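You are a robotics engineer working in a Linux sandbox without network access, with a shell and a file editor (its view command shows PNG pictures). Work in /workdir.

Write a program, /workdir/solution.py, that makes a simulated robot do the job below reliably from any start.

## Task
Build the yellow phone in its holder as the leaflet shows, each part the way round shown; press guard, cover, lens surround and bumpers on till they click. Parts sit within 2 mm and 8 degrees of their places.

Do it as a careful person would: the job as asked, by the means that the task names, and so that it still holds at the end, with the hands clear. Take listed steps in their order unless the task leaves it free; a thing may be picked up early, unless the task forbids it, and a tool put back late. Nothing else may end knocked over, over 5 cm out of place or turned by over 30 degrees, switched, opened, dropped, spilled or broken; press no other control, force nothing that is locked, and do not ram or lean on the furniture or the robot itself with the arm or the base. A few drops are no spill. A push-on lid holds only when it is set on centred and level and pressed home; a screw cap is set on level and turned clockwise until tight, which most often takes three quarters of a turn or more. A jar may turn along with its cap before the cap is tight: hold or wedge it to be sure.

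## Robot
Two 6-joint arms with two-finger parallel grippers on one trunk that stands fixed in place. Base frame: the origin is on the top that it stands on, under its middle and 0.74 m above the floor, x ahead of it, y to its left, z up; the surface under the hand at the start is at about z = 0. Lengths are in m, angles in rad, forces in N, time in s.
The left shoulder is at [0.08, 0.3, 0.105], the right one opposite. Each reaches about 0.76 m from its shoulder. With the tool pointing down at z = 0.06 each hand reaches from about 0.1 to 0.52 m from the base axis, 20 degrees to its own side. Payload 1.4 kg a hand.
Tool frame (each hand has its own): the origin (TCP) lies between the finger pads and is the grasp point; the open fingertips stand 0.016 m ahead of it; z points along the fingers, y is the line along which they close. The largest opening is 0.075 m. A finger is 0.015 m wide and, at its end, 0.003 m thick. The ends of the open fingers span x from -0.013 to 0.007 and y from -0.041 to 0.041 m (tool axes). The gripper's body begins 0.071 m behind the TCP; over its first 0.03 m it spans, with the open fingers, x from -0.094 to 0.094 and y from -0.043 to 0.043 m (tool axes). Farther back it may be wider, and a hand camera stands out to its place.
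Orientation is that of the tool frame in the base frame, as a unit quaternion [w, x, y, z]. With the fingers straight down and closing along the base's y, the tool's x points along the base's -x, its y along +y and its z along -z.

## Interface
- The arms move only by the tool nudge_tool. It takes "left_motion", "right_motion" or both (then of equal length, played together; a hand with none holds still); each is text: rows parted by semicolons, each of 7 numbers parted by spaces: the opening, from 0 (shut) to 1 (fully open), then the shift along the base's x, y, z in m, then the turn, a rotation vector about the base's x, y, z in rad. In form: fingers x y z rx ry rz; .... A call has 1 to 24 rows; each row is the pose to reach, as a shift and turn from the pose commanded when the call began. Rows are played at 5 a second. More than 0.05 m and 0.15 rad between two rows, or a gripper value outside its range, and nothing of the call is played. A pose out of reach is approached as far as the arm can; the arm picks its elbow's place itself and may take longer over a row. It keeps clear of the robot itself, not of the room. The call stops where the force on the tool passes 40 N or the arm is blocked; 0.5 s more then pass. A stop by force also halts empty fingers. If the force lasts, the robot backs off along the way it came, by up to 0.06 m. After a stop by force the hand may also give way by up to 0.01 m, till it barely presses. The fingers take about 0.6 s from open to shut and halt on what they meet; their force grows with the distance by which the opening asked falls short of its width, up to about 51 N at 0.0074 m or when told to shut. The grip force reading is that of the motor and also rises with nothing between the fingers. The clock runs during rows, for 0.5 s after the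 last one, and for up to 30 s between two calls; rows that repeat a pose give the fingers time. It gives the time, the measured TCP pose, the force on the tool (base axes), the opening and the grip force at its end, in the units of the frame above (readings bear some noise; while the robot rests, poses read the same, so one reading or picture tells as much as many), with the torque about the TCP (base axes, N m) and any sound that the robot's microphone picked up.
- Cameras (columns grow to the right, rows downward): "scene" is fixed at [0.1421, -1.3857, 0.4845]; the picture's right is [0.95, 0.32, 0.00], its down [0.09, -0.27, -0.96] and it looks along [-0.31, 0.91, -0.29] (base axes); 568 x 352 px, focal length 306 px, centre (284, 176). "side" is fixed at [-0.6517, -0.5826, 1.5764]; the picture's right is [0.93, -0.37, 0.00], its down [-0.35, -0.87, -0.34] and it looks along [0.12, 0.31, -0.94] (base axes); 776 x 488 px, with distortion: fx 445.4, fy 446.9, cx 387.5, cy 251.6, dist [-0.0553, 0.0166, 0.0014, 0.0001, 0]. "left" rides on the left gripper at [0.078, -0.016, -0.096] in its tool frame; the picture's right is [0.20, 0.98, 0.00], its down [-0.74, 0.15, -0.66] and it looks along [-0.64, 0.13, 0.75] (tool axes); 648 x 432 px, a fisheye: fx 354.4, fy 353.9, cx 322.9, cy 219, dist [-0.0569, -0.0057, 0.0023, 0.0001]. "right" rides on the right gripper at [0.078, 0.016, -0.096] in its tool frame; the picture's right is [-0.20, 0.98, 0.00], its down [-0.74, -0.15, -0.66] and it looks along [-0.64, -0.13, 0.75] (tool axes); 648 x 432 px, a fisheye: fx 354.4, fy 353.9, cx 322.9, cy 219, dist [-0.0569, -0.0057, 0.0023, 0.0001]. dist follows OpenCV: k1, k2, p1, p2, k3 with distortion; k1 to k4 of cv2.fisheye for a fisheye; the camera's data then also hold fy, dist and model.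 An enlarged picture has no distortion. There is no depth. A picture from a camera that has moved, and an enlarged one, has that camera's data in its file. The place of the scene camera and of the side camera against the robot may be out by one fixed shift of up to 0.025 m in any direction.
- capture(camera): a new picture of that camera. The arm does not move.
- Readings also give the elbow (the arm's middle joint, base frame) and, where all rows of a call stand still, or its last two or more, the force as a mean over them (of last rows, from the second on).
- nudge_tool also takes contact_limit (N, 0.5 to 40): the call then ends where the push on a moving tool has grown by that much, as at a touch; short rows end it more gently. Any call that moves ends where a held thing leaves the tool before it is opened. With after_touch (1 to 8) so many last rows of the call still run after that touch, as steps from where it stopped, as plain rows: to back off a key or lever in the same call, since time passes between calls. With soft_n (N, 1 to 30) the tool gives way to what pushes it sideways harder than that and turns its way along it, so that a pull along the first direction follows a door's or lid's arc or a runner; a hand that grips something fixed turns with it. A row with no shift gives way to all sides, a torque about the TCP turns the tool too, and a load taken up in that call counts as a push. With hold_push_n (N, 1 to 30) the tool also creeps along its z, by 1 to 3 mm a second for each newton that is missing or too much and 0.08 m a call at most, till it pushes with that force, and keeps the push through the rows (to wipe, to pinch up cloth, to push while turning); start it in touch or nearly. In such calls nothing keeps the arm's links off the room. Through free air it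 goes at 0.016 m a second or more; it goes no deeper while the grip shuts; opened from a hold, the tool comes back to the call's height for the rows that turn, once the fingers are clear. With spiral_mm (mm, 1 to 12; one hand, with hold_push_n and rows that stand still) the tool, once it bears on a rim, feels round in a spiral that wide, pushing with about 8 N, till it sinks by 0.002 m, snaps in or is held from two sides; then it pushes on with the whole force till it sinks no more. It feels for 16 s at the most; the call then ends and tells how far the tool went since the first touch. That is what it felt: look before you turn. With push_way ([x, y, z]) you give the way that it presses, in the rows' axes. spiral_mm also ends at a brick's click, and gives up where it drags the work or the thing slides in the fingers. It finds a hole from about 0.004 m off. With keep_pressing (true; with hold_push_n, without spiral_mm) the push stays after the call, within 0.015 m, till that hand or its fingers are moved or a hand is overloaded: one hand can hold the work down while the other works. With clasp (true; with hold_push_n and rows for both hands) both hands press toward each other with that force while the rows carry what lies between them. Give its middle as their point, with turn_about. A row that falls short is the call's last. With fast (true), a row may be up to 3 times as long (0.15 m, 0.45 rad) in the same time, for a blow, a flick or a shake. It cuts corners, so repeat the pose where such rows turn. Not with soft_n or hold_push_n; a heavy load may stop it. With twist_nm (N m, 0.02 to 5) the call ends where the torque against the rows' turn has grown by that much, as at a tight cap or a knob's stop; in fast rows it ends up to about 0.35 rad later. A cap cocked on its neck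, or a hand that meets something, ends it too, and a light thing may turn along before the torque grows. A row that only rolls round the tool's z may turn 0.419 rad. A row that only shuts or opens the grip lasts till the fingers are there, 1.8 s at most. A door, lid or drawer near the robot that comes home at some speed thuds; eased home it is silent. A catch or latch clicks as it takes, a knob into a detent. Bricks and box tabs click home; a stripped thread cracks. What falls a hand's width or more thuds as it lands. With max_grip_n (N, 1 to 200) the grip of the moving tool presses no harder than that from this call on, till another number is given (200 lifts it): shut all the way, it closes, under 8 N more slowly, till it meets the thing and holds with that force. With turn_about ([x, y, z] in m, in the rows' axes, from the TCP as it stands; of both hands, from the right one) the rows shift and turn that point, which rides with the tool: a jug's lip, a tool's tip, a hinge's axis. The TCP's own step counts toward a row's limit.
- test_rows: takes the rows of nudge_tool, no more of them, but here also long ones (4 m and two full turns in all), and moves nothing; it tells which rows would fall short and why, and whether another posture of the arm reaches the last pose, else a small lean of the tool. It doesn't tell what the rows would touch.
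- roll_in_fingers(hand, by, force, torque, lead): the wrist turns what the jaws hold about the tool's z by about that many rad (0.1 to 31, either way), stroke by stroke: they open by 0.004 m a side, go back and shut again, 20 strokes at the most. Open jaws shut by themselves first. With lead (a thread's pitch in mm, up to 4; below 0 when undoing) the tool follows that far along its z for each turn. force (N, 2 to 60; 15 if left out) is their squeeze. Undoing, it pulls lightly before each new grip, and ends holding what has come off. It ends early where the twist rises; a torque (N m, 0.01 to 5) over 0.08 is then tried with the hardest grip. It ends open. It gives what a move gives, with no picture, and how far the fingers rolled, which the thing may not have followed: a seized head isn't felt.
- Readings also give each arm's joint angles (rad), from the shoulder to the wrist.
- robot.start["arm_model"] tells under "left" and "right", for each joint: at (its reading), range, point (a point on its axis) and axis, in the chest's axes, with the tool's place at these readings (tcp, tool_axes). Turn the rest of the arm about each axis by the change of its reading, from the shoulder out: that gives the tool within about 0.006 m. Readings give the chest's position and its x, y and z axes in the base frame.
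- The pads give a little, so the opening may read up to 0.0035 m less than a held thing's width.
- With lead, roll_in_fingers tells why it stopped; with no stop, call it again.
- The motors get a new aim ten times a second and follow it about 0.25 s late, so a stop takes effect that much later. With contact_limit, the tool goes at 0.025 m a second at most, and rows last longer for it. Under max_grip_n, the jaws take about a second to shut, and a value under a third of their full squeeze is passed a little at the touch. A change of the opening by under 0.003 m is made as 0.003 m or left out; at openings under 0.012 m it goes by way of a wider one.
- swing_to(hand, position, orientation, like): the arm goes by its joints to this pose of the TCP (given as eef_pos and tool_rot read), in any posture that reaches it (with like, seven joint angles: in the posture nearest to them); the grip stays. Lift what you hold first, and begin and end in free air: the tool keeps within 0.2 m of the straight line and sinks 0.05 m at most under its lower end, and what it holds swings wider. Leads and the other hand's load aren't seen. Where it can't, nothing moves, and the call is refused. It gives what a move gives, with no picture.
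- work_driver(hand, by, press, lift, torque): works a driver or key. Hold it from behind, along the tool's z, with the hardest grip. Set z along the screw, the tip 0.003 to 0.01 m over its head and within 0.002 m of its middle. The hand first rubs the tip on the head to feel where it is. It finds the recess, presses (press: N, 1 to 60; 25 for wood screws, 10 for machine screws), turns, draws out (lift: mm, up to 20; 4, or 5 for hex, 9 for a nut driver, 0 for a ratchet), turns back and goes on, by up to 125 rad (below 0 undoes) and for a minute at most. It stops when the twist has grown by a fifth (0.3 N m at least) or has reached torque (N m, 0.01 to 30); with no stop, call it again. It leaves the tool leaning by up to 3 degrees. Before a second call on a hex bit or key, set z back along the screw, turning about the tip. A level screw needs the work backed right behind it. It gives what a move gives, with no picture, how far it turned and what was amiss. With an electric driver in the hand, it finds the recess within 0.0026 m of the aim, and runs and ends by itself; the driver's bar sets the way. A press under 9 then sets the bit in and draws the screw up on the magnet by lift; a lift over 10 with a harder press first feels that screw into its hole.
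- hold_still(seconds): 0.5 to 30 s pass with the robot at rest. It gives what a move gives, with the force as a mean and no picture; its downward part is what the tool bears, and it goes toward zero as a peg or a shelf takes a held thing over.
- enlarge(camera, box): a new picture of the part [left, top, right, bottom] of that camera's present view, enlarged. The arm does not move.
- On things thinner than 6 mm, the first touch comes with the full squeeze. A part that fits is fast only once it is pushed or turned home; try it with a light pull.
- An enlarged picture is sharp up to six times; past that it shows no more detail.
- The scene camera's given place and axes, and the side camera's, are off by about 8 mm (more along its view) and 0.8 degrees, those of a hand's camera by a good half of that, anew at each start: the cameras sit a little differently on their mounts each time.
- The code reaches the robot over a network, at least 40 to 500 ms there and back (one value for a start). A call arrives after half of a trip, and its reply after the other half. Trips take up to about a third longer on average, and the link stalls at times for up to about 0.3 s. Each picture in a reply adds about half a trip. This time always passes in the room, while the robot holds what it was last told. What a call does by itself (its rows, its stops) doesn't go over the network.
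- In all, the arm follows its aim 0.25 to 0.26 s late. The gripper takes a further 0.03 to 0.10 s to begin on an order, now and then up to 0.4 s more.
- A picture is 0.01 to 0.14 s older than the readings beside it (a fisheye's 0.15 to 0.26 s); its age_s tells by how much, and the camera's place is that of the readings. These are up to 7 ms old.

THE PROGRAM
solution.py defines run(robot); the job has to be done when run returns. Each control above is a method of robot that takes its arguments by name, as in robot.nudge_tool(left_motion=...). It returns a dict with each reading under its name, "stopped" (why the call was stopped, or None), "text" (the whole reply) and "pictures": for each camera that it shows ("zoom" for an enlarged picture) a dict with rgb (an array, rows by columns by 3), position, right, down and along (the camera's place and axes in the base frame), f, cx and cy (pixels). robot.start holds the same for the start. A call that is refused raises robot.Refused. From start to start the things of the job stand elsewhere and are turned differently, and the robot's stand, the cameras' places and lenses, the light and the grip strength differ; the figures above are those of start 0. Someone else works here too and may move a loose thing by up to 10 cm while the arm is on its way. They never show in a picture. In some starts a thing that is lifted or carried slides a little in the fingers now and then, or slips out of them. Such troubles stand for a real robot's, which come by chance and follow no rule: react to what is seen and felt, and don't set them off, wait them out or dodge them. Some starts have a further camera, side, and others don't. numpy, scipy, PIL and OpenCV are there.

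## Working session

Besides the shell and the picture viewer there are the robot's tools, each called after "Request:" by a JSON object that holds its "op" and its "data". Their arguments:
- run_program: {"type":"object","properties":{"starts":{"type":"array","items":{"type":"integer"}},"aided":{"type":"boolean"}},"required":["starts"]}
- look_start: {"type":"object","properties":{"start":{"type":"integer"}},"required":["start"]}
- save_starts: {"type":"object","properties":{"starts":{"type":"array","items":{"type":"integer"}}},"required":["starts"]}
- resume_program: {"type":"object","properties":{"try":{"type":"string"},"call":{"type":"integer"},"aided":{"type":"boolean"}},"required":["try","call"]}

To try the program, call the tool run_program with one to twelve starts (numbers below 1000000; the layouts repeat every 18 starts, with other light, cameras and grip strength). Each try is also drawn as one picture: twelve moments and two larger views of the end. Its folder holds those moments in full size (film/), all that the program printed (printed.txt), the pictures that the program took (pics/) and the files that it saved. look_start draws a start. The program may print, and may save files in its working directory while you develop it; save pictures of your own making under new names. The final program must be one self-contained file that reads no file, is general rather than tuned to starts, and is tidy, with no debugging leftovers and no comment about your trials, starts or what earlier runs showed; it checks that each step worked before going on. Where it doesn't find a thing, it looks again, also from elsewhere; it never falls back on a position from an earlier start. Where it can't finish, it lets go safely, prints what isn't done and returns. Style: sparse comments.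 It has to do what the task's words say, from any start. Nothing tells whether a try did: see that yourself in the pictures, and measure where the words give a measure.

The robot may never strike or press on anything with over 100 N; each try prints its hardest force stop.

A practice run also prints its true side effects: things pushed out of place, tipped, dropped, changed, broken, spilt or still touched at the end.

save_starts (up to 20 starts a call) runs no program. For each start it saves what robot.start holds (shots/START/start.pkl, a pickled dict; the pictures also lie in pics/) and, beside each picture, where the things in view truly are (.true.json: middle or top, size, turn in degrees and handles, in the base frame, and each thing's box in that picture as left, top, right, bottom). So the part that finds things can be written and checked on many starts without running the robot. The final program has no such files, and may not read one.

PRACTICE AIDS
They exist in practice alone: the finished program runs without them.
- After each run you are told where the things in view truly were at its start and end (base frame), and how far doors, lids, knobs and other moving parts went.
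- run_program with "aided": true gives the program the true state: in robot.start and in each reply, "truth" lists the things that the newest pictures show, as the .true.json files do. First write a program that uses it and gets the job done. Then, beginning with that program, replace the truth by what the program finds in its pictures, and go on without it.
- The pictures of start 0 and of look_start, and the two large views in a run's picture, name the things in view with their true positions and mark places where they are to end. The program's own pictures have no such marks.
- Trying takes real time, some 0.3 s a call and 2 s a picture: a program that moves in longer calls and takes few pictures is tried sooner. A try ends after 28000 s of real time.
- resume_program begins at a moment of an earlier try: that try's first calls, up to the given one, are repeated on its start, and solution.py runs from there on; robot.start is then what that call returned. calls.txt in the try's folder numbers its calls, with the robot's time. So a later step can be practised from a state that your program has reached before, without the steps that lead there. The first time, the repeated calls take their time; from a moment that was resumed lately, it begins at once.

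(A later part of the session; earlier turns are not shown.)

```bash
cd /workdir; cat src/c_view.py src/d_rig.py
```

```text
class View:
    """A picture with its camera's pose in the work axes."""

    def __init__(self, picture, T):
        self.rgb, self.T = picture.get('rgb'), T
        self.f = np.array([picture['f'], picture.get('fy', picture['f'])])
        self.centre = np.array([picture['cx'], picture['cy']]) - 0.5
        self.dist = picture.get('dist')
        self.blurred = {}

    @property
    def eye(self):
        return self.T[:3, 3]

    def project(self, points):
        v = (points - self.eye) @ self.T[:3, :3]
        if self.dist is None:
            return v[..., :2] / np.maximum(v[..., 2:], 1e-3) * self.f + self.centre
        r = norm(v[..., :2]) + 1e-9
        a = np.arctan2(r, v[..., 2])
        a = a * np.polyval([*self.dist[::-1], 1], np.minimum(a * a, 2))
        return v[..., :2] * (a / r)[..., None] * self.f + self.centre

    def inside(self, uv, margin=2):
        return ((uv >= margin) & (uv < np.array(self.rgb.shape[1::-1]) - 1 - margin)).all(-1)

    def sees(self, points):
        return self.inside(self.project(points)) & (unit(points - self.eye) @ self.T[:3, 2] > 0.62)

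    def pixels_per_mm(self, point):
        across = unit(np.cross(point - self.eye, self.T[:3, 1]))
        return norm(self.project(point + across) - self.project(point))

    def smooth(self, sigma):
        sigma = max(round(2 * sigma) / 2, 0.7)
        if sigma not in self.blurred:
            self.blurred[sigma] = cv2.GaussianBlur(self.rgb.astype(np.float32), (0, 0), sigma)
        return self.blurred[sigma]

    def from_above(self, middle, size, mm):
        """The picture laid on a level plane; gives colours, the cells' points and which are seen."""
        axes = [np.arange(-s / 2, s / 2 + 1e-6, mm) for s in size]
        points = np.stack(np.meshgrid(*axes, [0], indexing='ij'), -1)[:, :, 0] + middle
        image = self.smooth(0.4 * mm * self.pixels_per_mm(np.asarray(middle, float)))
        return sample(image, self.project(points)), points, self.sees(points)


def sample(image, uv):
    """Interpolated image values at a table of pixel positions."""
    return cv2.remap(image, np.ascontiguousarray(uv, np.float32), None, cv2.INTER_LINEAR,
                     borderMode=cv2.BORDER_REPLICATE)


def yellowness(rgb):
    return (rgb[..., 0] + rgb[..., 1]) / 2 - rgb[..., 2] - 2 * np.maximum(0, rgb[..., 0] - 1.6 * rgb[..., 1])


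def find_edges(view, points, tangents, outward, reach, contrast, grain=0.0):
    """For each model point the best step in the picture across its edge, within reach (mm)."""
    uv = view.project(points)
    along = unit(view.project(points + 0.1 * tangents) - uv)
    normal = along[:, ::-1] * (1, -1)
    normal *= np.sign(((view.project(points + 0.1 * outward) - uv) * normal).sum(1))[:, None]
    scale = view.pixels_per_mm(points.mean(0))
    span = max(reach * scale, 1.5)
    step = max(0.5, span / 12, grain * scale)
    s = np.arange(-round(span / step) - 4, round(span / step) + 5) * step
    line = uv[:, None] + normal[:, None] * s[:, None]
    image = view.smooth(1.3 * step)
    stride = along[:, None] * max(1.2, (0.2 + 3 * grain) * scale)
    profile = sum(sample(image, line + k * stride) for k in (-1, 0, 1)) / 3
    strength = contrast(profile[:, :-6], profile[:, 3:-3], profile[:, 6:])
    s = s[3:-3]
    peak = np.zeros_like(strength)
    inner = strength[:, 1:-1]
    peak[:, 1:-1] = np.maximum(inner, 0) * ((inner >= strength[:, 2:]) & (inner >= strength[:, :-2]))
    best = np.clip((np.sqrt(peak) * (1 - 0.5 * (s / s[-1]) ** 2)).argmax(1), 1, len(s) - 2)
    i = np.arange(len(uv))
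    a, b, c = strength[i, best - 1], strength[i, best], strength[i, best + 1]
    offset = s[best] + step * np.clip(0.5 * (a - c) / np.minimum(a - 2 * b + c, -1e-3), -0.5, 0.5)
    seen = view.inside(line[:, 0]) & view.inside(line[:, -1])
    return uv + normal * offset[:, None], normal, peak[i, best] * seen, seen, scale


class Fit:
    """A pose refined on picture edges, with its information matrix and the share of edges met."""

    def __init__(self, view, edges, T, doubt, reaches, prior=None, grain=0.0):
        prior = T if prior is None else prior
        stiffness = np.diag(np.asarray(doubt, float) ** -2) if np.ndim(doubt) == 1 else inv(doubt)
        self.T, self.support, self.count, self.information = T, 0.0, 0, np.zeros((6, 6))
        for reach in reaches:
            points, tangents, outward, trust, contrast = edges(self.T)
            if len(points) < 8:
                break
            found, normal, strength, seen, scale = find_edges(view, points, tangents, outward, reach, contrast, grain)
            body = apply(inv(self.T), points)
            weight = trust * np.clip((strength - 5) / 20, 0, 1)
            sigma = max(reach / 4, 0.35 / scale, 0.05)
            for _ in range(4):
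                points = apply(self.T, body)
                uv = view.project(points)
                miss = ((found - uv) * normal).sum(1) / scale
                slope = np.stack([((view.project(points + 0.01 * e) - uv) * normal).sum(1)
                                  for e in np.eye(3)], 1) / (0.01 * scale)
                J = np.hstack([slope, np.cross(points - self.T[:3, 3], slope)])
                w = weight / (1 + (miss / (1.5 * sigma)) ** 2) ** 2 / (3 * sigma) ** 2
                self.information = J.T * w @ J
                move = np.linalg.solve(self.information + stiffness,
                                       J.T @ (w * miss) + stiffness @ gap(prior, self.T))
                self.T = shifted(self.T, move[:3], move[3:])
            met = (strength > 9) & (abs(miss) < max(0.2, 0.8 / scale))
            self.count = int(met.sum())
            self.support = (trust * met).sum() / max((trust * seen).sum(), 1)
        self.covariance = inv(self.information + stiffness)


MAT_TOP, FLOOR, PARTITION, LEDGE, RIM = 9.0, 13.3, 17.2, 21.7, 23.5
MAT = Block((320, 500), (0, MAT_TOP), None, at=(10, 0), corner=10)
OUTER = Block((66, 140), (MAT_TOP, RIM), None, corner=8.1)
INNER = Block((60.06, 134.72), (LEDGE, RIM), None, corner=5.67)
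BAY = Block((56.4, 130.4), (PARTITION, LEDGE), None)
HOLDER = [Block((94, 76), (MAT_TOP, 20), None), Block((46, 168), (MAT_TOP, 20), None)]
WALLS = [box(*sorted((x * s, 33 * s)), -66, 66, 0, z) for s in (1, -1) for x, z in ((28.2, LEDGE), (30, RIM))] + [
    box(-29, 29, *sorted((y * s, 70 * s)), 0, z) for s in (1, -1) for y, z in ((65.2, LEDGE), (67.4, RIM))]
STAND, LEAFLET_FOOT, LEAFLET_LEAN = 16.0, 6.5, 0.72
# A finger's sections: height above its end, front, back and thickness.
FINGER = np.array([(0, 5.6, -5.6, 2.8), (0.85, 5.6, -5.6, 2.82), (21.85, 5.6, -24, 6.75), (76, 26, -42, 30)])
PALM = np.array([(x, y, -up) for x in np.linspace(-94, 94, 9) for y in (-43, 0, 43) for up in (84, 117)])


def rim_edges(eye, covered):
    """Points of the yellow rim's outline, with their normals."""
    P, N, _ = OUTER.outline(1.5)
    far = ((eye - P) * N).sum(1) < 0
    Q, M, _ = INNER.outline(1.5)
    wall_shows = (((eye - Q) * M).sum(1) < 0) & (not covered)
    return np.vstack([np.c_[P + Z * RIM, N][far], np.c_[Q + Z * np.where(wall_shows, LEDGE, RIM)[:, None], -M]])


def mat_edges(eye):
    P, N, _ = MAT.outline(5.0)
    near = ((eye - P) * N).sum(1) > 0
    return np.c_[P + Z * (MAT_TOP - 0.8 * near)[:, None], N][abs(N).max(1) > 0.999]


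def grid_lines():
    """Points of the lines printed on the mat, with their normals."""
    rows = []
    for across, along, i in ((X, Y, 0), (Y, X, 1)):
        spans = MAT.half - 20
        for line in np.arange(-spans[i], spans[i] + 1, 20):
            for t in np.arange(-spans[1 - i] + 2.5, spans[1 - i], 5):
                rows.append([*(across * line + along * t + (*MAT.at, MAT_TOP)), *across])
    rows = np.array(rows)
    return rows[~Block((100, 170), (0, 0), None).covers(rows)]


GRID = grid_lines()


def rig_contrast(kind):
    """How clearly a picture shows the rim (kind 0), the mat's edge (1) or a grid line (2)."""
    def contrast(inner, middle, outer):
        step = inner - outer
        sides = np.minimum(inner[..., 1], outer[..., 1])
        on_mat = middle[..., 2] > 1.3 * middle[..., 0]
        line = 900 * (sides - middle[..., 1]) / (sides + 20) * on_mat * (norm(step) < 15)
        return np.choose(kind[:, None], [yellowness(inner) - yellowness(outer), step[..., 2] - step[..., 0], line])
    return contrast


def finger_section(up):
    return [np.interp(up, FINGER[:, 0], column) for column in FINGER.T[1:]]


def finger_edges(opening):
    """The fingers' outline as their own camera sees it, in the tool's axes."""
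    rows = []
    for s in (1, -1):
        def corner(rear, outer, up):
            up += FINGER[1, 0]
            front, back, thick = finger_section(up)
            return np.array([back if rear else front - 0.015 * up, s * (opening / 2 + outer * thick), -up])
        for a, b, out, n in ((corner(0, 1, 1.5), corner(0, 1, 17), s * Y, 16),
                             (corner(1, 0, 2), corner(1, 0, 18), -s * Y, 16),
                             (corner(1, 0, 0) + X, corner(0, 0, 0) - X, -s * Y, 10),
                             (corner(0, 0.45, 0), corner(0, 0.8, 0), Z, 5)):
            rows += [np.r_[p, unit(b - a), out] for p in np.linspace(a, b, n)]
    return np.hsplit(np.array(rows), 3)


def finger_hulls(opening, margin):
    """The corners of the fingers' lower and upper halves, in the tool's axes."""
    corners = [[(x, opening / 2 + y, margin - up) for x in (front + margin, back - margin) for y in (-margin, thick + margin)]
               for up, front, back, thick in FINGER[1:]]
    return [np.array(corners[i] + corners[i + 1]) * (1, side, 1) for i in (0, 1) for side in (1, -1)]


def finger_solids(opening, margin=0.0):
    return [solid(points) for points in finger_hulls(opening, margin)] + [box(-20, 30, -70, 70, -140, -72)]


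def hand_points(width, opening, margin):
    """Points round the room that the hand takes while it opens from one width to another."""
    rows = []
    for up in (0, 1, 2, 3.5, 5.5, 8, 12, 17, 24, 36, 55, 75):
        front, back, thick = finger_section(up)
        xs = np.linspace(back - margin, front + margin, 8 if up < 1 else 5)
        ys = np.linspace(width / 2 + 0.3, opening / 2 + thick + margin, 4 if up < 1 else 3)
        rows += [(x, side * y, -up) for x in xs for y in ys for side in (1, -1)
                 if up < 1 or x in xs[[0, -1]] or y == ys[-1]]
    return np.vstack([rows, PALM])
```

```bash
cd /workdir; cat src/e_arm.py
```

```text
TIP = pose(16.85 * Z)
OPEN, CRUISE = 75.0, 42.0


def reading_pose(reply, side):
    w, x, y, z = reply[side + '_tool_rot']
    return pose(np.array(reply[side + '_eef_pos']) * 1000, Rotation.from_quat([x, y, z, w]).as_matrix()) @ TIP


class Chain:
    """The joints of one arm, as read. Works on stacks of postures too."""

    def __init__(self, start, side):
        m = {k: np.array(v) for k, v in start['arm_model'][side].items()}
        self.used = norm(m['axis']) > 0.5
        self.zero, self.limits = m['at'][self.used], m['range'][self.used]
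        chest = np.array(start['chest position']) * 1000
        self.points, self.axes = m['point'][self.used] * 1000 + chest, unit(m['axis'][self.used])
        self.tool = pose(m['tcp'] * 1000 + chest, Rotation.from_matrix(m['tool_axes'].T).as_matrix()) @ TIP

    def forward(self, q):
        """The tool's pose and its Jacobian."""
        T = pose(np.zeros(q.shape[:-1] + (3,)))
        axes, points = [], []
        for i, (axis, point) in enumerate(zip(self.axes, self.points)):
            axes.append(T[..., :3, :3] @ axis)
            points.append(T[..., :3, :3] @ point + T[..., :3, 3])
            R = turn(axis * (q[..., i:i + 1] - self.zero[i]))
            T = T @ pose(point - R @ point, R)
        T = T @ self.tool
        columns = [np.concatenate([np.cross(a, T[..., :3, 3] - p), a], -1) for a, p in zip(axes, points)]
        return T, np.stack(columns, -1)

    def inverse(self, T, q=None):
        """Joint angles for T, and whether they reach it."""
        if q is None:
            q = np.zeros(T.shape[:-2] + (6,)) + self.zero
            wrist = (T @ (inv(self.tool) @ np.r_[self.points[5], 1]))[..., :3] - self.points[0]
            bearing = np.arctan2(wrist[..., 1], wrist[..., 0])
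            roll = np.arctan2(-T[..., 0, 1], T[..., 1, 1]) - bearing
            q[..., 0] = bearing * self.axes[0, 2]
            q[..., 5] = ((roll + np.pi) % (2 * np.pi) - np.pi) * np.sign(self.axes[5, 2])
        for _ in range(16):
            now, J = self.forward(q)
            scale = np.array([1, 1, 1, 200, 200, 200])
            miss, J = gap(T, now) * scale, J * scale[:, None]
            if abs(miss).max() < 0.005:
                break
            Jt = np.swapaxes(J, -1, -2)
            step = np.linalg.solve(Jt @ J + 4 * np.eye(6), Jt @ miss[..., None])[..., 0]
            q = q + step * np.minimum(1, 0.4 / (abs(step).max(-1, keepdims=True) + 1e-9))
        return q, abs(miss).max(-1) < 0.1

    def margin(self, q):
        """The angle left to a joint's limit, to the stretched elbow or to the robot's own body."""
        T = self.forward(q)[0]
        hand = np.array([(0, 0, 0), (0, 0, -62), (94, 0, -105), (-94, 0, -105)]) @ np.swapaxes(T[..., :3, :3], -1, -2)
        hand += T[..., None, :3, 3]
        own, trunk, other = (norm(hand[..., :2] - self.points[0, :2] * (k * k, k)) for k in (1, 0, -1))
        room = np.minimum(own - (84, 118, 72, 100), np.minimum(trunk - 115, other - (84, 98, 72, 116)))
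        room = np.maximum(room, hand[..., 2] - 200).min(-1)
        limits = np.minimum(q - self.limits[:, 0], self.limits[:, 1] - q).min(-1)
        return np.minimum(np.minimum(limits, room / 200), (q[..., 2] - 0.5) / 2)


class Arm:
    """One arm with its camera. Poses are true ones, in the work axes."""

    # Joint offsets, sag of the three pitch joints, the camera's turn on its mount, the base's shift.
    DOUBT = np.r_[8 * DEG, [3 * DEG] * 5, [4 * DEG / 1000] * 3, [0.4 * DEG] * 3, 40, 40, 2]

    def __init__(self, robot, side, relief):
        self.robot, self.side, self.relief = robot, side, relief
        self.chain = Chain(robot.start, side)
        self.lens = {k: v for k, v in robot.start['pictures'][side].items() if k != 'rgb'}
        self.lens_pose = inv(reading_pose(robot.start, side)) @ self.picture_pose(self.lens)
        self.base = pose()
        self.errors = np.zeros(len(self.DOUBT))
        self.sightings, self.barred = [], []
        self.balance = [np.array([0.455, 1, 1.43])]
        self.local = np.zeros(6)
        self.grip, self.load = OPEN, None
        self.parked = self.clicked = self.height_known = False
        self.note(robot.start)
        self.aim = self.read

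    @staticmethod
    def picture_pose(p):
        return pose(p['position'] * 1000, Rotation.from_matrix(np.c_[p['right'], p['down'], p['along']]).as_matrix())

    def note(self, reply):
        self.reply = reply
        joints = np.array(reply[self.side + '_joint angles'])[self.chain.used]
        self.read = reading_pose(reply, self.side)
        # The joints give the orientation more finely than the rounded quaternion.
        self.read[:3, :3] = self.chain.forward(joints)[0][:3, :3]
        self.q = self.chain.inverse(self.read, joints)[0]
        self.opening = reply[self.side + '_opening'] * 1000
        self.force = np.array(reply[self.side + '_ft_force'])
        self.clicked |= any('heard' in line and ('snap' in line or 'click' in line) for line in reply['text'].split('\n'))

    def bend(self, q, errors):
        bend = np.zeros(q.shape) + errors[:6]
        bend[..., 1:4] += errors[6:9] * self.chain.forward(q)[1][..., 2, 1:4]
        return bend

    def true_pose(self, q, errors):
        return self.base @ pose(errors[12:]) @ self.chain.forward(q + self.bend(q, errors))[0]

    def mount(self, errors):
        return pose(R=turn(errors[9:12])) @ self.lens_pose

    @property
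    def tool(self):
        return shifted(self.true_pose(self.q, self.errors), self.local[:3], self.local[3:])

    @property
    def camera(self):
        return self.tool @ self.mount(self.errors)

    def joints_for(self, T):
        """The readings at which the tool truly is at T, and their margin to the limits."""
        T = inv(self.base @ pose(self.errors[12:])) @ shifted(T, -self.local[:3], -self.local[3:])
        true, reached = self.chain.inverse(T)
        q = true - self.bend(true - self.bend(true, self.errors), self.errors)
        return q, np.where(reached, self.chain.margin(q), -9)

    def ease(self, T):
        """The margin at poses; there is none near a pose that the robot would not take."""
        margin = self.joints_for(T)[1]
        for bar in self.barred:
            margin[(norm(T[:, :2, 3] - bar[:2, 3]) < 25) & ((T * bar)[:, :3, :3].sum((1, 2)) > 2.85)] = -9
        return margin

    def bar(self, T):
        self.barred.append(T)
        raise Trouble(f'the {self.side} hand did not get to {T[:3, 3].round()}')

    def calibrate(self):
        """Fits the arm's errors to the camera poses that were seen."""
        q, seen, weights = (np.array(column) for column in zip(*self.sightings))

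        def misses(errors):
            tools = self.true_pose(q, errors)
            miss = weights @ gap(seen @ inv(self.mount(errors)), tools)[..., None]
            return np.r_[miss.ravel(), errors / self.DOUBT]

        self.errors = least_squares(misses, self.errors, x_scale=self.DOUBT, loss='soft_l1', f_scale=2.5).x

    def play(self, path, grip=None, **options):
        """Plays read poses as rows, and keeps track of what is commanded."""
        grips = np.broadcast_to(self.grip if grip is None else grip, len(path))
        steps = gap(np.array(path) @ inv(TIP), self.aim @ inv(TIP)) / [1000, 1000, 1000, 1, 1, 1]
        rows = ';'.join(' '.join(f'{v:.5f}' for v in (g / OPEN, *s)) for g, s in zip(grips, steps))
        self.note(self.robot.nudge_tool(**{self.side + '_motion': rows}, **options))
        whole = not (self.reply['stopped'] or 'out of reach' in self.reply['text'])
        self.aim, self.grip, self.parked = path[-1] if whole else self.read, grips[-1], False
        if self.load and self.opening < self.load.least:
            self.load = None
            raise Slipped('it slipped out of the fingers', self.tool[:3, 3])
        return whole

    def reading_for(self, T):
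        q, margin = self.joints_for(T)
        if margin < -0.1:
            raise Trouble(f'the {self.side} hand cannot reach {T[..., :3, 3].round()}')
        return self.chain.forward(q)[0]

    def line(self, T, grip=None, pace=30.0, rest=0, **options):
        """A short straight move."""
        step = gap(self.reading_for(T), self.aim)
        n = int(np.clip(np.ceil(max(norm(step[:3]) / pace, norm(step[3:]) / 0.12)), 1, 24 - rest))
        path = [shifted(self.aim, *(step * k / n).reshape(2, 3)) for k in range(1, n + 1)]
        return self.play(path + path[-1:] * rest, grip, **options)

    def travel(self, T, grip=None, rest=1):
        """A move by the joints that sinks no lower than its ends and climbs over what is in the way."""
        self.local = np.zeros(6)
        outline = np.vstack([hand_points(0, self.opening, 2)[::3], PALM] + ([self.load.outline] if self.load else []))
        goal, share = self.reading_for(T), np.linspace(0, 1, 200)
        for _ in range(4):
            q0, q1 = self.chain.inverse(self.aim, self.q)[0], self.chain.inverse(goal)[0]
            q = q0 + (q1 - q0) * share[:, None]
            true = self.true_pose(q, self.errors)
            rise = true[0, 2, 3] + (true[-1, 2, 3] - true[0, 2, 3]) * share - true[:, 2, 3]
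            need = self.relief.lift(shifted(true, rise[:, None] * Z), outline, COVER_TOP + 5) + 4
            climb = np.clip((need - 200 * abs(share - share[:, None])).max(1), 0, 400 * np.minimum(share, 1 - share))
            path = shifted(self.chain.forward(q)[0], (rise + climb)[:, None] * Z)
            steps = gap(path[1:] @ inv(TIP), path[:-1] @ inv(TIP))
            length = np.r_[0, np.cumsum(np.maximum(norm(steps[:, :3]) / (30 if self.load else 42), norm(steps[:, 3:]) / 0.12))]
            n = max(int(np.ceil(length[-1])), 1)
            rows = list(path[np.searchsorted(length, length[-1] * np.arange(1, n) / n)]) + [goal] * (1 + rest)
            if self.play(rows[:24], grip) and len(rows) <= 24:
                return
        self.bar(T)

    def rise(self, height, grip=None, pace=12.0):
        """Draws the hand up, keeping the fingers in their own planes."""
        way = Z - self.tool[:3, 1] * self.tool[2, 1]
        poses = shifted(self.tool, np.linspace(1, 0.1, 10)[:, None] * height * way / way[2])
        self.line(poses[np.argmax(self.joints_for(poses)[1] > -0.02)], grip, pace)

    def circle(self, T, radii, rise=0.7):
        """Goes round T at the given radii."""
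        angles = np.arange(len(radii)) * np.pi / 2
        ways = np.c_[np.cos(angles), np.sin(angles), rise * np.cos(angles + 1)] * np.array(radii)[:, None]
        return self.play(list(shifted(self.reading_for(T), ways)))

    def settle(self, T, within=0.45, rise=0.7):
        """Comes to rest at T; dying circles free the joints from their friction.

        A lasting miss is taken for sag and made up for, unless that does not help, as when the hand is caught.
        """
        sag = np.zeros((2, 3))
        for k in range(4):
            self.circle(T, np.linspace(4, 0, 16), rise)
            miss = gap(self.aim, self.read).reshape(2, 3)
            if norm(miss[0]) < within:
                return True
            if k and norm(miss[0]) > 1.6 and norm(sag[0]) > 1:
                self.aim = shifted(self.aim, *sag)
                return False
            step = miss / (1 + 2.25 / (miss[0] @ miss[0]))
            self.aim, sag = shifted(self.aim, *-step), sag + step
        return True

    def fingers(self, grip, **options):
        return self.play([self.aim] * 2, grip, **options)

    def look(self, point=None, radius=40.0):
        """A picture of the whole view, or an enlarged one of so many mm round a point."""
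        if point is None:
            return View(self.robot.capture(camera=self.side)['pictures'][self.side], self.camera)
        whole = View(self.lens, self.camera)
        size = np.array(self.robot.start['pictures'][self.side]['rgb'].shape[1::-1])
        half = np.clip(radius * whole.f[0] / norm(point - whole.eye), 54, 200)
        middle = np.clip(whole.project(np.asarray(point, float)), half, size - half)
        area = [int(v) for v in (*(middle - half), *(middle + half))]
        return View(self.robot.enlarge(camera=self.side, box=area)['pictures']['zoom'], self.camera)

    def hand_solids(self, tool=None, margin=0.5):
        return placed(finger_solids(self.opening, margin), self.tool if tool is None else tool)

    def hand_hulls(self, tool):
        return [apply(tool, points) for points in finger_hulls(self.opening, 0.3)]

    def find_fingers(self):
        """Sets the camera's place on the hand from a picture of the open fingers."""
        view = self.look(self.tool[:3, 3], 58)
        view.T = self.lens_pose
        points, tangents, outward = finger_edges(OPEN)

        def edges(T):
            return (apply(T, points), tangents @ T[:3, :3].T, outward @ T[:3, :3].T, np.ones(len(points)),
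                    lambda inner, _, outer: (outer - inner).mean(-1) * (inner.max(-1) < 150))

        fits = [Fit(view, edges, pose(shift), [4, 4, 4] + [0.45 * DEG] * 3, (6, 4, 2, 1, 0.6, 0.4), pose())
                for shift in (0 * X, 4 * X, -4 * X, 4 * Y, -4 * Y)]
        best = max(fits, key=lambda fit: fit.support)
        if best.support > 0.7:
            self.lens_pose = inv(best.T) @ self.lens_pose
        return best.support > 0.7

    def fit_rig(self, view, doubt, reaches, trust=(1, 0.2, 0), covered=False, others=()):
        """The tool's pose that puts the rim, the mat's edge and its grid where the view shows them."""
        tool, hand = view.T @ inv(self.mount(self.errors)), finger_solids(self.opening, 0.7)

        def edges(A):
            T = A @ inv(tool)
            eye = apply(inv(T), view.eye)
            sets = rim_edges(eye, covered), mat_edges(eye), GRID
            rows = np.vstack([np.c_[s, np.full(len(s), k)] for k, s in enumerate(sets) if trust[k]])
            points = apply(T, rows[:, :3])
            rows = rows[view.inside(view.project(points)) & (unit(points - view.eye) @ view.T[:3, 2] > 0.65)]
            rows = rows[~hidden(rows[:, :3], eye, placed(hand, inv(T) @ tool) + list(others))]
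            normals, kind = rows[:, 3:6] @ T[:3, :3].T, rows[:, 6].astype(int)
            return (apply(T, rows[:, :3]), np.cross(T[:3, 2], normals), normals, np.array(trust)[kind],
                    rig_contrast(kind))

        fit = Fit(view, edges, tool, doubt, reaches, grain=0.2 if trust[2] else 0)
        fit.T = tool @ inv(fit.T) @ tool
        return fit

    def note_sighting(self, fit):
        """Adds a pose that was seen to the calibration."""
        play = np.diag([0.6, 0.6, 0.4, 0.12 * DEG, 0.12 * DEG, 0.12 * DEG]) ** 2
        seen = inv(fit.information + np.diag([1e-4] * 3 + [1] * 3))
        self.sightings.append((self.q, fit.T @ self.mount(self.errors), np.linalg.cholesky(inv(play + seen)).T))
        self.calibrate()
```

```bash
cd /workdir; cat src/f_locate.py src/g_parts.py src/h_bench.py
```

```text
def find_phone(arm):
    """Candidates for the phone's pose in the present axes, from the yellow ring in a wide view."""
    view = arm.look()
    mm = 2.0
    colours, points, seen = view.from_above(arm.tool[:3, 3] * (1, 1, 0) + Z * RIM, (700, 700), mm)
    yellow = np.clip(yellowness(colours) / 60 - 0.5, 0, 1) * seen
    yellow = cv2.GaussianBlur(yellow.astype(np.float32), (0, 0), 1.2)
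    grid = np.stack(np.mgrid[-45:46, -45:46, :1], -1).reshape(-1, 3) * mm
    found = []
    for yaw in np.arange(-90, 90, 6) * DEG:
        depth = clearance(grid @ turn(Z * yaw), [OUTER.planes()[:-2]]).reshape(91, 91)
        ring, beside = abs(depth + 2) < 4, (depth < -10) | (abs(depth - 12) < 4)
        match = cv2.filter2D(yellow, -1, ring / ring.sum() - beside / beside.sum(), borderType=cv2.BORDER_CONSTANT)
        cell = np.unravel_index(match.argmax(), match.shape)
        found.append((match.max(), pose(points[cell] * (1, 1, 0), turn(Z * yaw))))
    return view, [T for _, T in sorted(found, key=lambda f: -f[0])[:4]]


def facing(arm, point, height, roll=0.0, leans=(0, 0.2, -0.25, 0.4, -0.5, 0.6, 0.8)):
    """A tool pose that points at the point from that far, leaning no more than it has to, or None."""
    way = point - apply(arm.base, arm.chain.points[0])
    bearing = turn(Z * np.arctan2(way[1], way[0]))
    R = bearing @ turn(-Y * np.array(leans)[:, None]) @ turn(Z * roll) @ DOWN
    poses = pose(point - R[:, :, 2] * height, R)
    clear = arm.relief.lift(poses, hand_points(0, OPEN, 0), COVER_TOP) < -8
    good = np.flatnonzero((arm.ease(poses) > 0.08) & clear)
    return poses[good[0]] if len(good) else None


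def park(arm):
    if not arm.parked:
        out = 1 if arm.side == 'left' else -1
        if arm.tool[2, 3] < 70:
            arm.rise(80 - arm.tool[2, 3], pace=25)
        arm.travel(arm.base @ pose((240, 420 * out, 150), turn(Z * 0.6 * out) @ DOWN), OPEN, rest=0)
        arm.parked = True


def settle_in(arm):
    """Finds the phone, and learns where the arm, its camera and its fingers truly are."""
    out = 1 if arm.side == 'left' else -1
    reaches = (12, 8, 5, 3, 1.5, 1, 0.7)
    fingers_found = False
    for x, y, yaw in ((270, 110, -0.65), (300, 250, -0.2), (200, 20, -1.0), (380, 150, -0.4)) * 2:
        arm.travel(pose((x, y * out, 130), turn(Z * yaw * out) @ DOWN), OPEN)
        fingers_found = fingers_found or arm.find_fingers()
        view, candidates = find_phone(arm)
        fits = []
        for T in candidates:
            arm.base = inv(T)
            view.T = arm.camera
            fits.append((arm.fit_rig(view, [15] * 3 + [4 * DEG] * 3, reaches), arm.base))
        fit, arm.base = max(fits, key=lambda f: f[0].count)
        if fingers_found and fit.support > 0.7 and fit.count > 150:
            break
        arm.base = pose()
    else:
        raise Trouble(f'the {arm.side} hand did not find the phone')
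    whole = fit.T @ inv(arm.read)
    spin = turn(Z * np.arctan2(whole[1, 0], whole[0, 0]))
    arm.base = pose((fit.T[:3, 3] - spin @ arm.read[:3, 3]) * (1, 1, 0), spin)
    arm.note_sighting(fit)
    for y, height, roll, lean in ((30, 50, 0, 0.45), (40, 50, 1.2, 0), (40, 45, 0, 0), (20, 55, -1.2, 0)):
        T = facing(arm, np.array([0, y * out, RIM]), height, roll, lean + np.array([0, 0.2, 0.4]))
        if T is not None:
            arm.travel(T)
            fit = arm.fit_rig(arm.look(), [6] * 3 + [1.5 * DEG] * 3, reaches)
            if fit.support > 0.7:
                arm.note_sighting(fit)


DARK, SLATE, SILVER, TABLE, PALE, WHITE, RED, ORANGE, AMBER, GOLD, GREEN, NAVY = range(1, 13)
COVER_TOP = LEDGE + 3
STUDS = [(23.6 * i, 60 * j) for j in (1, -1) for i in (1, -1)]


class Kind:
    """A kind of part. Its own axes are those it has in the phone, from the middle of its underside.

    The mouth is the height over its place at which it meets what takes it. One that clicks is
    pressed with up to so many newtons.
    """

    def __init__(self, name, places, symmetry, blocks, mouth=PARTITION - FLOOR, push=0, walls=None):
        self.name, self.symmetry, self.mouth, self.push, self.clicks = name, symmetry, mouth, push, push > 0
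        self.places = [pose(p) for p in places]
        self.body = blocks[0]
        self.size = np.r_[2 * self.body.half, max(b.z[1] for b in blocks)]
        self.radius = norm(self.body.half)
        self.middle = Z * self.size[2] / 2
        self.chunky = self.size[2] > 0.3 * self.size[:2].min()
        self.step = np.clip(self.radius / 16, 0.6, 1.5)
        self.shape = Shape(blocks, self.step, np.clip(self.radius / 7, 1.1, 2.6), walls)
        self.sparse = Shape(blocks, 9, self.radius / 4.5, walls).faces
        self.colours = sorted({b.colour for b in blocks if b.colour})
        self.hull = np.vstack([b.hull() for b in blocks])

    def alike(self, T):
        """The poses in which the part looks as it does at T."""
        n = self.symmetry or 12
        return T @ pose(R=turn(Z * np.arange(n)[:, None] * 2 * np.pi / n))


def disc(diameter, z, colour, **more):
    return Block((diameter, diameter), z, colour, corner=diameter / 2, **more)


LOGIC = Kind('logic board', [(0, 34.43, FLOOR)], 1, [
    Block((54.6, 25), (0, 1.2), GREEN, corner=1),
    Block((22, 23), (1.2, 3), SILVER, at=(15.2, 0)), Block((6, 22.8), (1.2, 3), DARK, at=(-22, 0)),
    Block((12.6, 12.6), (1.2, 3), DARK, at=(-4.8, 5)), Block((8, 8), (1.2, 3), DARK, at=(-8, -7.5))])
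BLUE = Kind('blue camera', [(-8.75, 56.95, FLOOR)], 4, [
    Block((12, 12), (0, 6.05), NAVY, bevel=0.3), disc(8.4, (6.05, 7.8), DARK, bevel=0.2)])
LARGE = Kind('large camera', [(7.27, 56.95, FLOOR)], 4, [
    Block((15, 15), (0, 5.8), SILVER, bevel=0.3), disc(11.1, (5.8, 7.5), DARK, bevel=0.2)])
EARPIECE = Kind('earpiece', [(-22.21, 56.95, FLOOR)], 2, [
    Block((10, 15), (0, 5.55), RED, bevel=0.3), Block((5.1, 10.1), (5.55, 5.55), DARK, corner=2.55)])
SELFIE = Kind('selfie camera', [(22.27, 56.95, FLOOR)], 4, [
    Block((10, 10), (0, 5.65), AMBER, bevel=0.3), Block((7.5, 7.5), (5.65, 6.1), GOLD)])
PORT = Kind('port board', [(0, -53.59, FLOOR)], 1, [
    Block((16, 21), (0, 1.05), GREEN, corner=1), Block((12, 4), (1.05, 3), DARK, at=(0, 6.5)),
    Block((8.7, 7.2), (1.05, 4.05), SILVER, at=(0, -6.2), corner=1.2, bevel=0.8)])
SPEAKER = Kind('loudspeaker', [(18.88, -53.59, FLOOR)], 2, [
    Block((16.4, 21), (0, 7.1), DARK, bevel=0.4), Block((10.1, 14.1), (7.1, 7.1), PALE, corner=2)])
MOTOR = Kind('vibration motor', [(-19.01, -53.59, FLOOR)], 2, [
    Block((9, 16), (0, 5.35), SILVER, bevel=0.4), Block((8.8, 5.1), (5.35, 5.35), WHITE)])
GUARD = Kind('guard', [(0, 34.43, PARTITION)], 2, [Block((55, 28.1), (0, 3.5), WHITE, corner=1.6)] + [
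    Block((2.35, 16), (3.5, 3.5), None, at=(x, 0), corner=1.17) for x in (-15, -5, 5, 15)], 1.5, 26)
BATTERY = Kind('battery', [(0, -10.55, FLOOR)], 1, [
    Block((54.6, 60), (0, 7.6), DARK, bevel=0.3), Block((54, 6.7), (7.6, 7.6), ORANGE, at=(0, 26.35))])
COVER = Kind('cover', [(0, 0, LEDGE)], 1, [
    Block((59.4, 133.9), (0, 3), SLATE, corner=5.3), Block((28, 13), (3, 5), DARK, at=(0, 56.95), corner=3)] + [
    disc(4.9, (3, 5), SILVER, at=at, bevel=0.4) for at in STUDS], RIM - LEDGE, 32)
SURROUND = Kind('lens surround', [(0, 56.95, COVER_TOP)], 2, [
    Block((33.9, 18.8), (0, 3.45), SILVER, corner=5.3),
    Block((28.9, 13.8), (0, 3.45), None, corner=3.3, hollow=True)], 2, 28, [
    box(-13, 13, 6.9, 9.4, 0, 3.45), box(-13, 13, -9.4, -6.9, 0, 3.45),
    box(14.45, 16.95, -5.5, 5.5, 0, 3.45), box(-16.95, -14.45, -5.5, 5.5, 0, 3.45)])
BUMPER = Kind('bumper', [(*at, COVER_TOP) for at in STUDS], 0, [
    disc(10.45, (0, 4.95), ORANGE), disc(8.2, (4.95, 5.8), ORANGE, bevel=0.3)], 2, 20)
# In the leaflet's order.
KINDS = [LOGIC, BLUE, LARGE, EARPIECE, SELFIE, PORT, SPEAKER, MOTOR, GUARD, BATTERY, COVER, SURROUND, BUMPER]


class Part:
    def __init__(self, kind, T):
        self.kind, self.T, self.seated = kind, T, False
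        self.worth = self.share = self.support = 0.0

    @property
    def middle(self):
        return apply(self.T, self.kind.middle)

    @property
    def solids(self):
        return placed(self.kind.shape.solids, self.T)

    @property
    def sure(self):
        return self.seated or self.support > 0.5 and self.worth > 20 * self.kind.radius

    @property
    def flat(self):
        return abs(self.T[2, :3]).max() > 0.9997 or (self.kind is BUMPER and abs(self.T[2, 2]) < 0.025)

    @property
    def bottom(self):
        return apply(self.T, self.kind.hull)[:, 2].min()


class Relief:
    """The height of everything that is in the hands' way, on a fine grid."""

    CORNER, CELL = np.array([-400, -520]), 0.5

    def __init__(self, z=None):
        self.z = np.zeros((1800, 2080), np.float32) if z is None else z.copy()

    def paint(self, points, height, cut=False):
        cells = (points[:, :2] - self.CORNER) / self.CELL - 0.5
        low = np.clip(cells.min(0).astype(int) - 1, 0, None)
        area = self.z[low[0]:int(cells[:, 0].max()) + 2, low[1]:int(cells[:, 1].max()) + 2]
        if area.size:
            mask = np.zeros(area.shape, np.uint8)
            cv2.fillConvexPoly(mask, cv2.convexHull((16 * (cells - low)[:, ::-1]).astype(np.int32)), 1, shift=4)
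            area[mask > 0] = height if cut else np.maximum(area[mask > 0], height)

    def add(self, part):
        for block in part.kind.shape.blocks:
            if block.z[1] > block.z[0] and not block.hollow:
                points = apply(part.T, block.hull())
                self.paint(points, points[:, 2].max())

    def at(self, points):
        cells = ((points[..., :2] - self.CORNER) / self.CELL).astype(int)
        return self.z[np.clip(cells[..., 0], 0, len(self.z) - 1), np.clip(cells[..., 1], 0, self.z.shape[1] - 1)]

    def lift(self, poses, points, floor=0.0):
        """How far the points, carried by each pose, have to rise to be clear."""
        points = points @ np.swapaxes(poses[..., :3, :3], -1, -2) + poses[..., None, :3, 3]
        return (np.maximum(self.at(points), floor) - points[..., 2]).max(-1)


class Bench:
    """What is known of the work place."""

    def __init__(self):
        self.parts, self.stands, self.leaflet = [], [], None
        self.fixed = Relief()
        self.fixed.paint(MAT.hull(), MAT_TOP)
        for block in HOLDER + [OUTER]:
            self.fixed.paint(block.hull(), block.z[1])
        self.fixed.paint(INNER.hull(), LEDGE, cut=True)
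        self.fixed.paint(BAY.hull(), PARTITION, cut=True)
        for kind in (LOGIC, BATTERY):
            self.fixed.paint(apply(kind.places[0], kind.hull * 0.95), FLOOR, cut=True)

    def add_leaflet(self, foot):
        """The leaflet leans back from its foot, away from the robot."""
        self.leaflet = apply(foot, [(LEAFLET_LEAN * max(z - LEAFLET_FOOT, 0), y, z)
                                    for z in np.linspace(0, 265, 40) for y in (-214, 214)])
        for depth in np.arange(0, 190, 1.0):
            self.fixed.paint(apply(foot, [(x, y, 0) for x in (depth - 0.5, 200) for y in (-216, 216)]),
                             LEAFLET_FOOT + 1.04 * depth / LEAFLET_LEAN + 1)

    def lacks(self, kind):
        return sum(part.kind is kind for part in self.parts) < len(kind.places)

    def add(self, part):
        self.parts.append(part)
        if abs(part.T[2, 3] - STAND) < 1 and part.flat and self.fixed.at(part.middle) <= MAT_TOP and not any(
                norm(bar.mean(0) - part.middle) < 0.7 * part.kind.radius for bar in self.stands):
            self.add_stand(part)

    def add_stand(self, part):
        """A flat part that lies raised has two bars under it, which stay."""
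        size = part.kind.size[:2]
        long = size == size.max()
        for end in (0.29, -0.29):
            bar = Block(np.where(long, 5, size + (8 if part.kind is SURROUND else -5)), (MAT_TOP - STAND, 0), None,
                        at=long * size * end)
            self.stands.append(apply(part.T, bar.hull()))
            self.fixed.paint(self.stands[-1], STAND)

    def relief(self, *without):
        relief = Relief(self.fixed.z)
        for part in self.parts:
            if part not in without:
                relief.add(part)
        return relief

    def solids(self, near, reach, *without):
        """What may hide things round a point."""
        solids = [s for part in self.parts if part not in without
                  and norm(part.middle[:2] - near[:2]) < reach + part.kind.radius for s in part.solids]
        if OUTER.covers(near[None])[0] and near[2] < COVER_TOP:
            solids += WALLS
        return solids + [MAT.planes()] * int(near[2] < MAT_TOP - 1)

    def scenery(self, without):
        """Known things as corner points, their colours, and whether they hide all that came before."""
        greys = [DARK, SLATE, SILVER, PALE, WHITE]
        if self.leaflet is not None:
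            yield self.leaflet[4:], ALL_COLOURS, False
            yield self.leaflet[:6], greys, False
        for points in self.stands + [block.hull() for block in HOLDER]:
            yield points, greys[2:], False
        yield OUTER.hull(), greys + [ORANGE, AMBER, GOLD], False
        yield BAY.hull()[:4], greys, True
        for kind in (LOGIC, BATTERY):
            yield apply(kind.places[0], kind.body.hull()[:4] * 0.8), greys[2:], True
        for part in sorted(self.parts, key=lambda part: part.middle[2]):
            if part not in without:
                yield apply(part.T, part.kind.hull), part.kind.colours + [SILVER] * (part.kind is BATTERY), False
                if part.kind is COVER and part.T[2, 2] > 0:
                    yield apply(part.T, COVER.body.hull() * (0.96, 0.98, 1)), [SLATE, DARK], True
                    for stud in COVER.shape.blocks[2:]:
                        yield apply(part.T, stud.hull()), [SILVER, PALE], False
```

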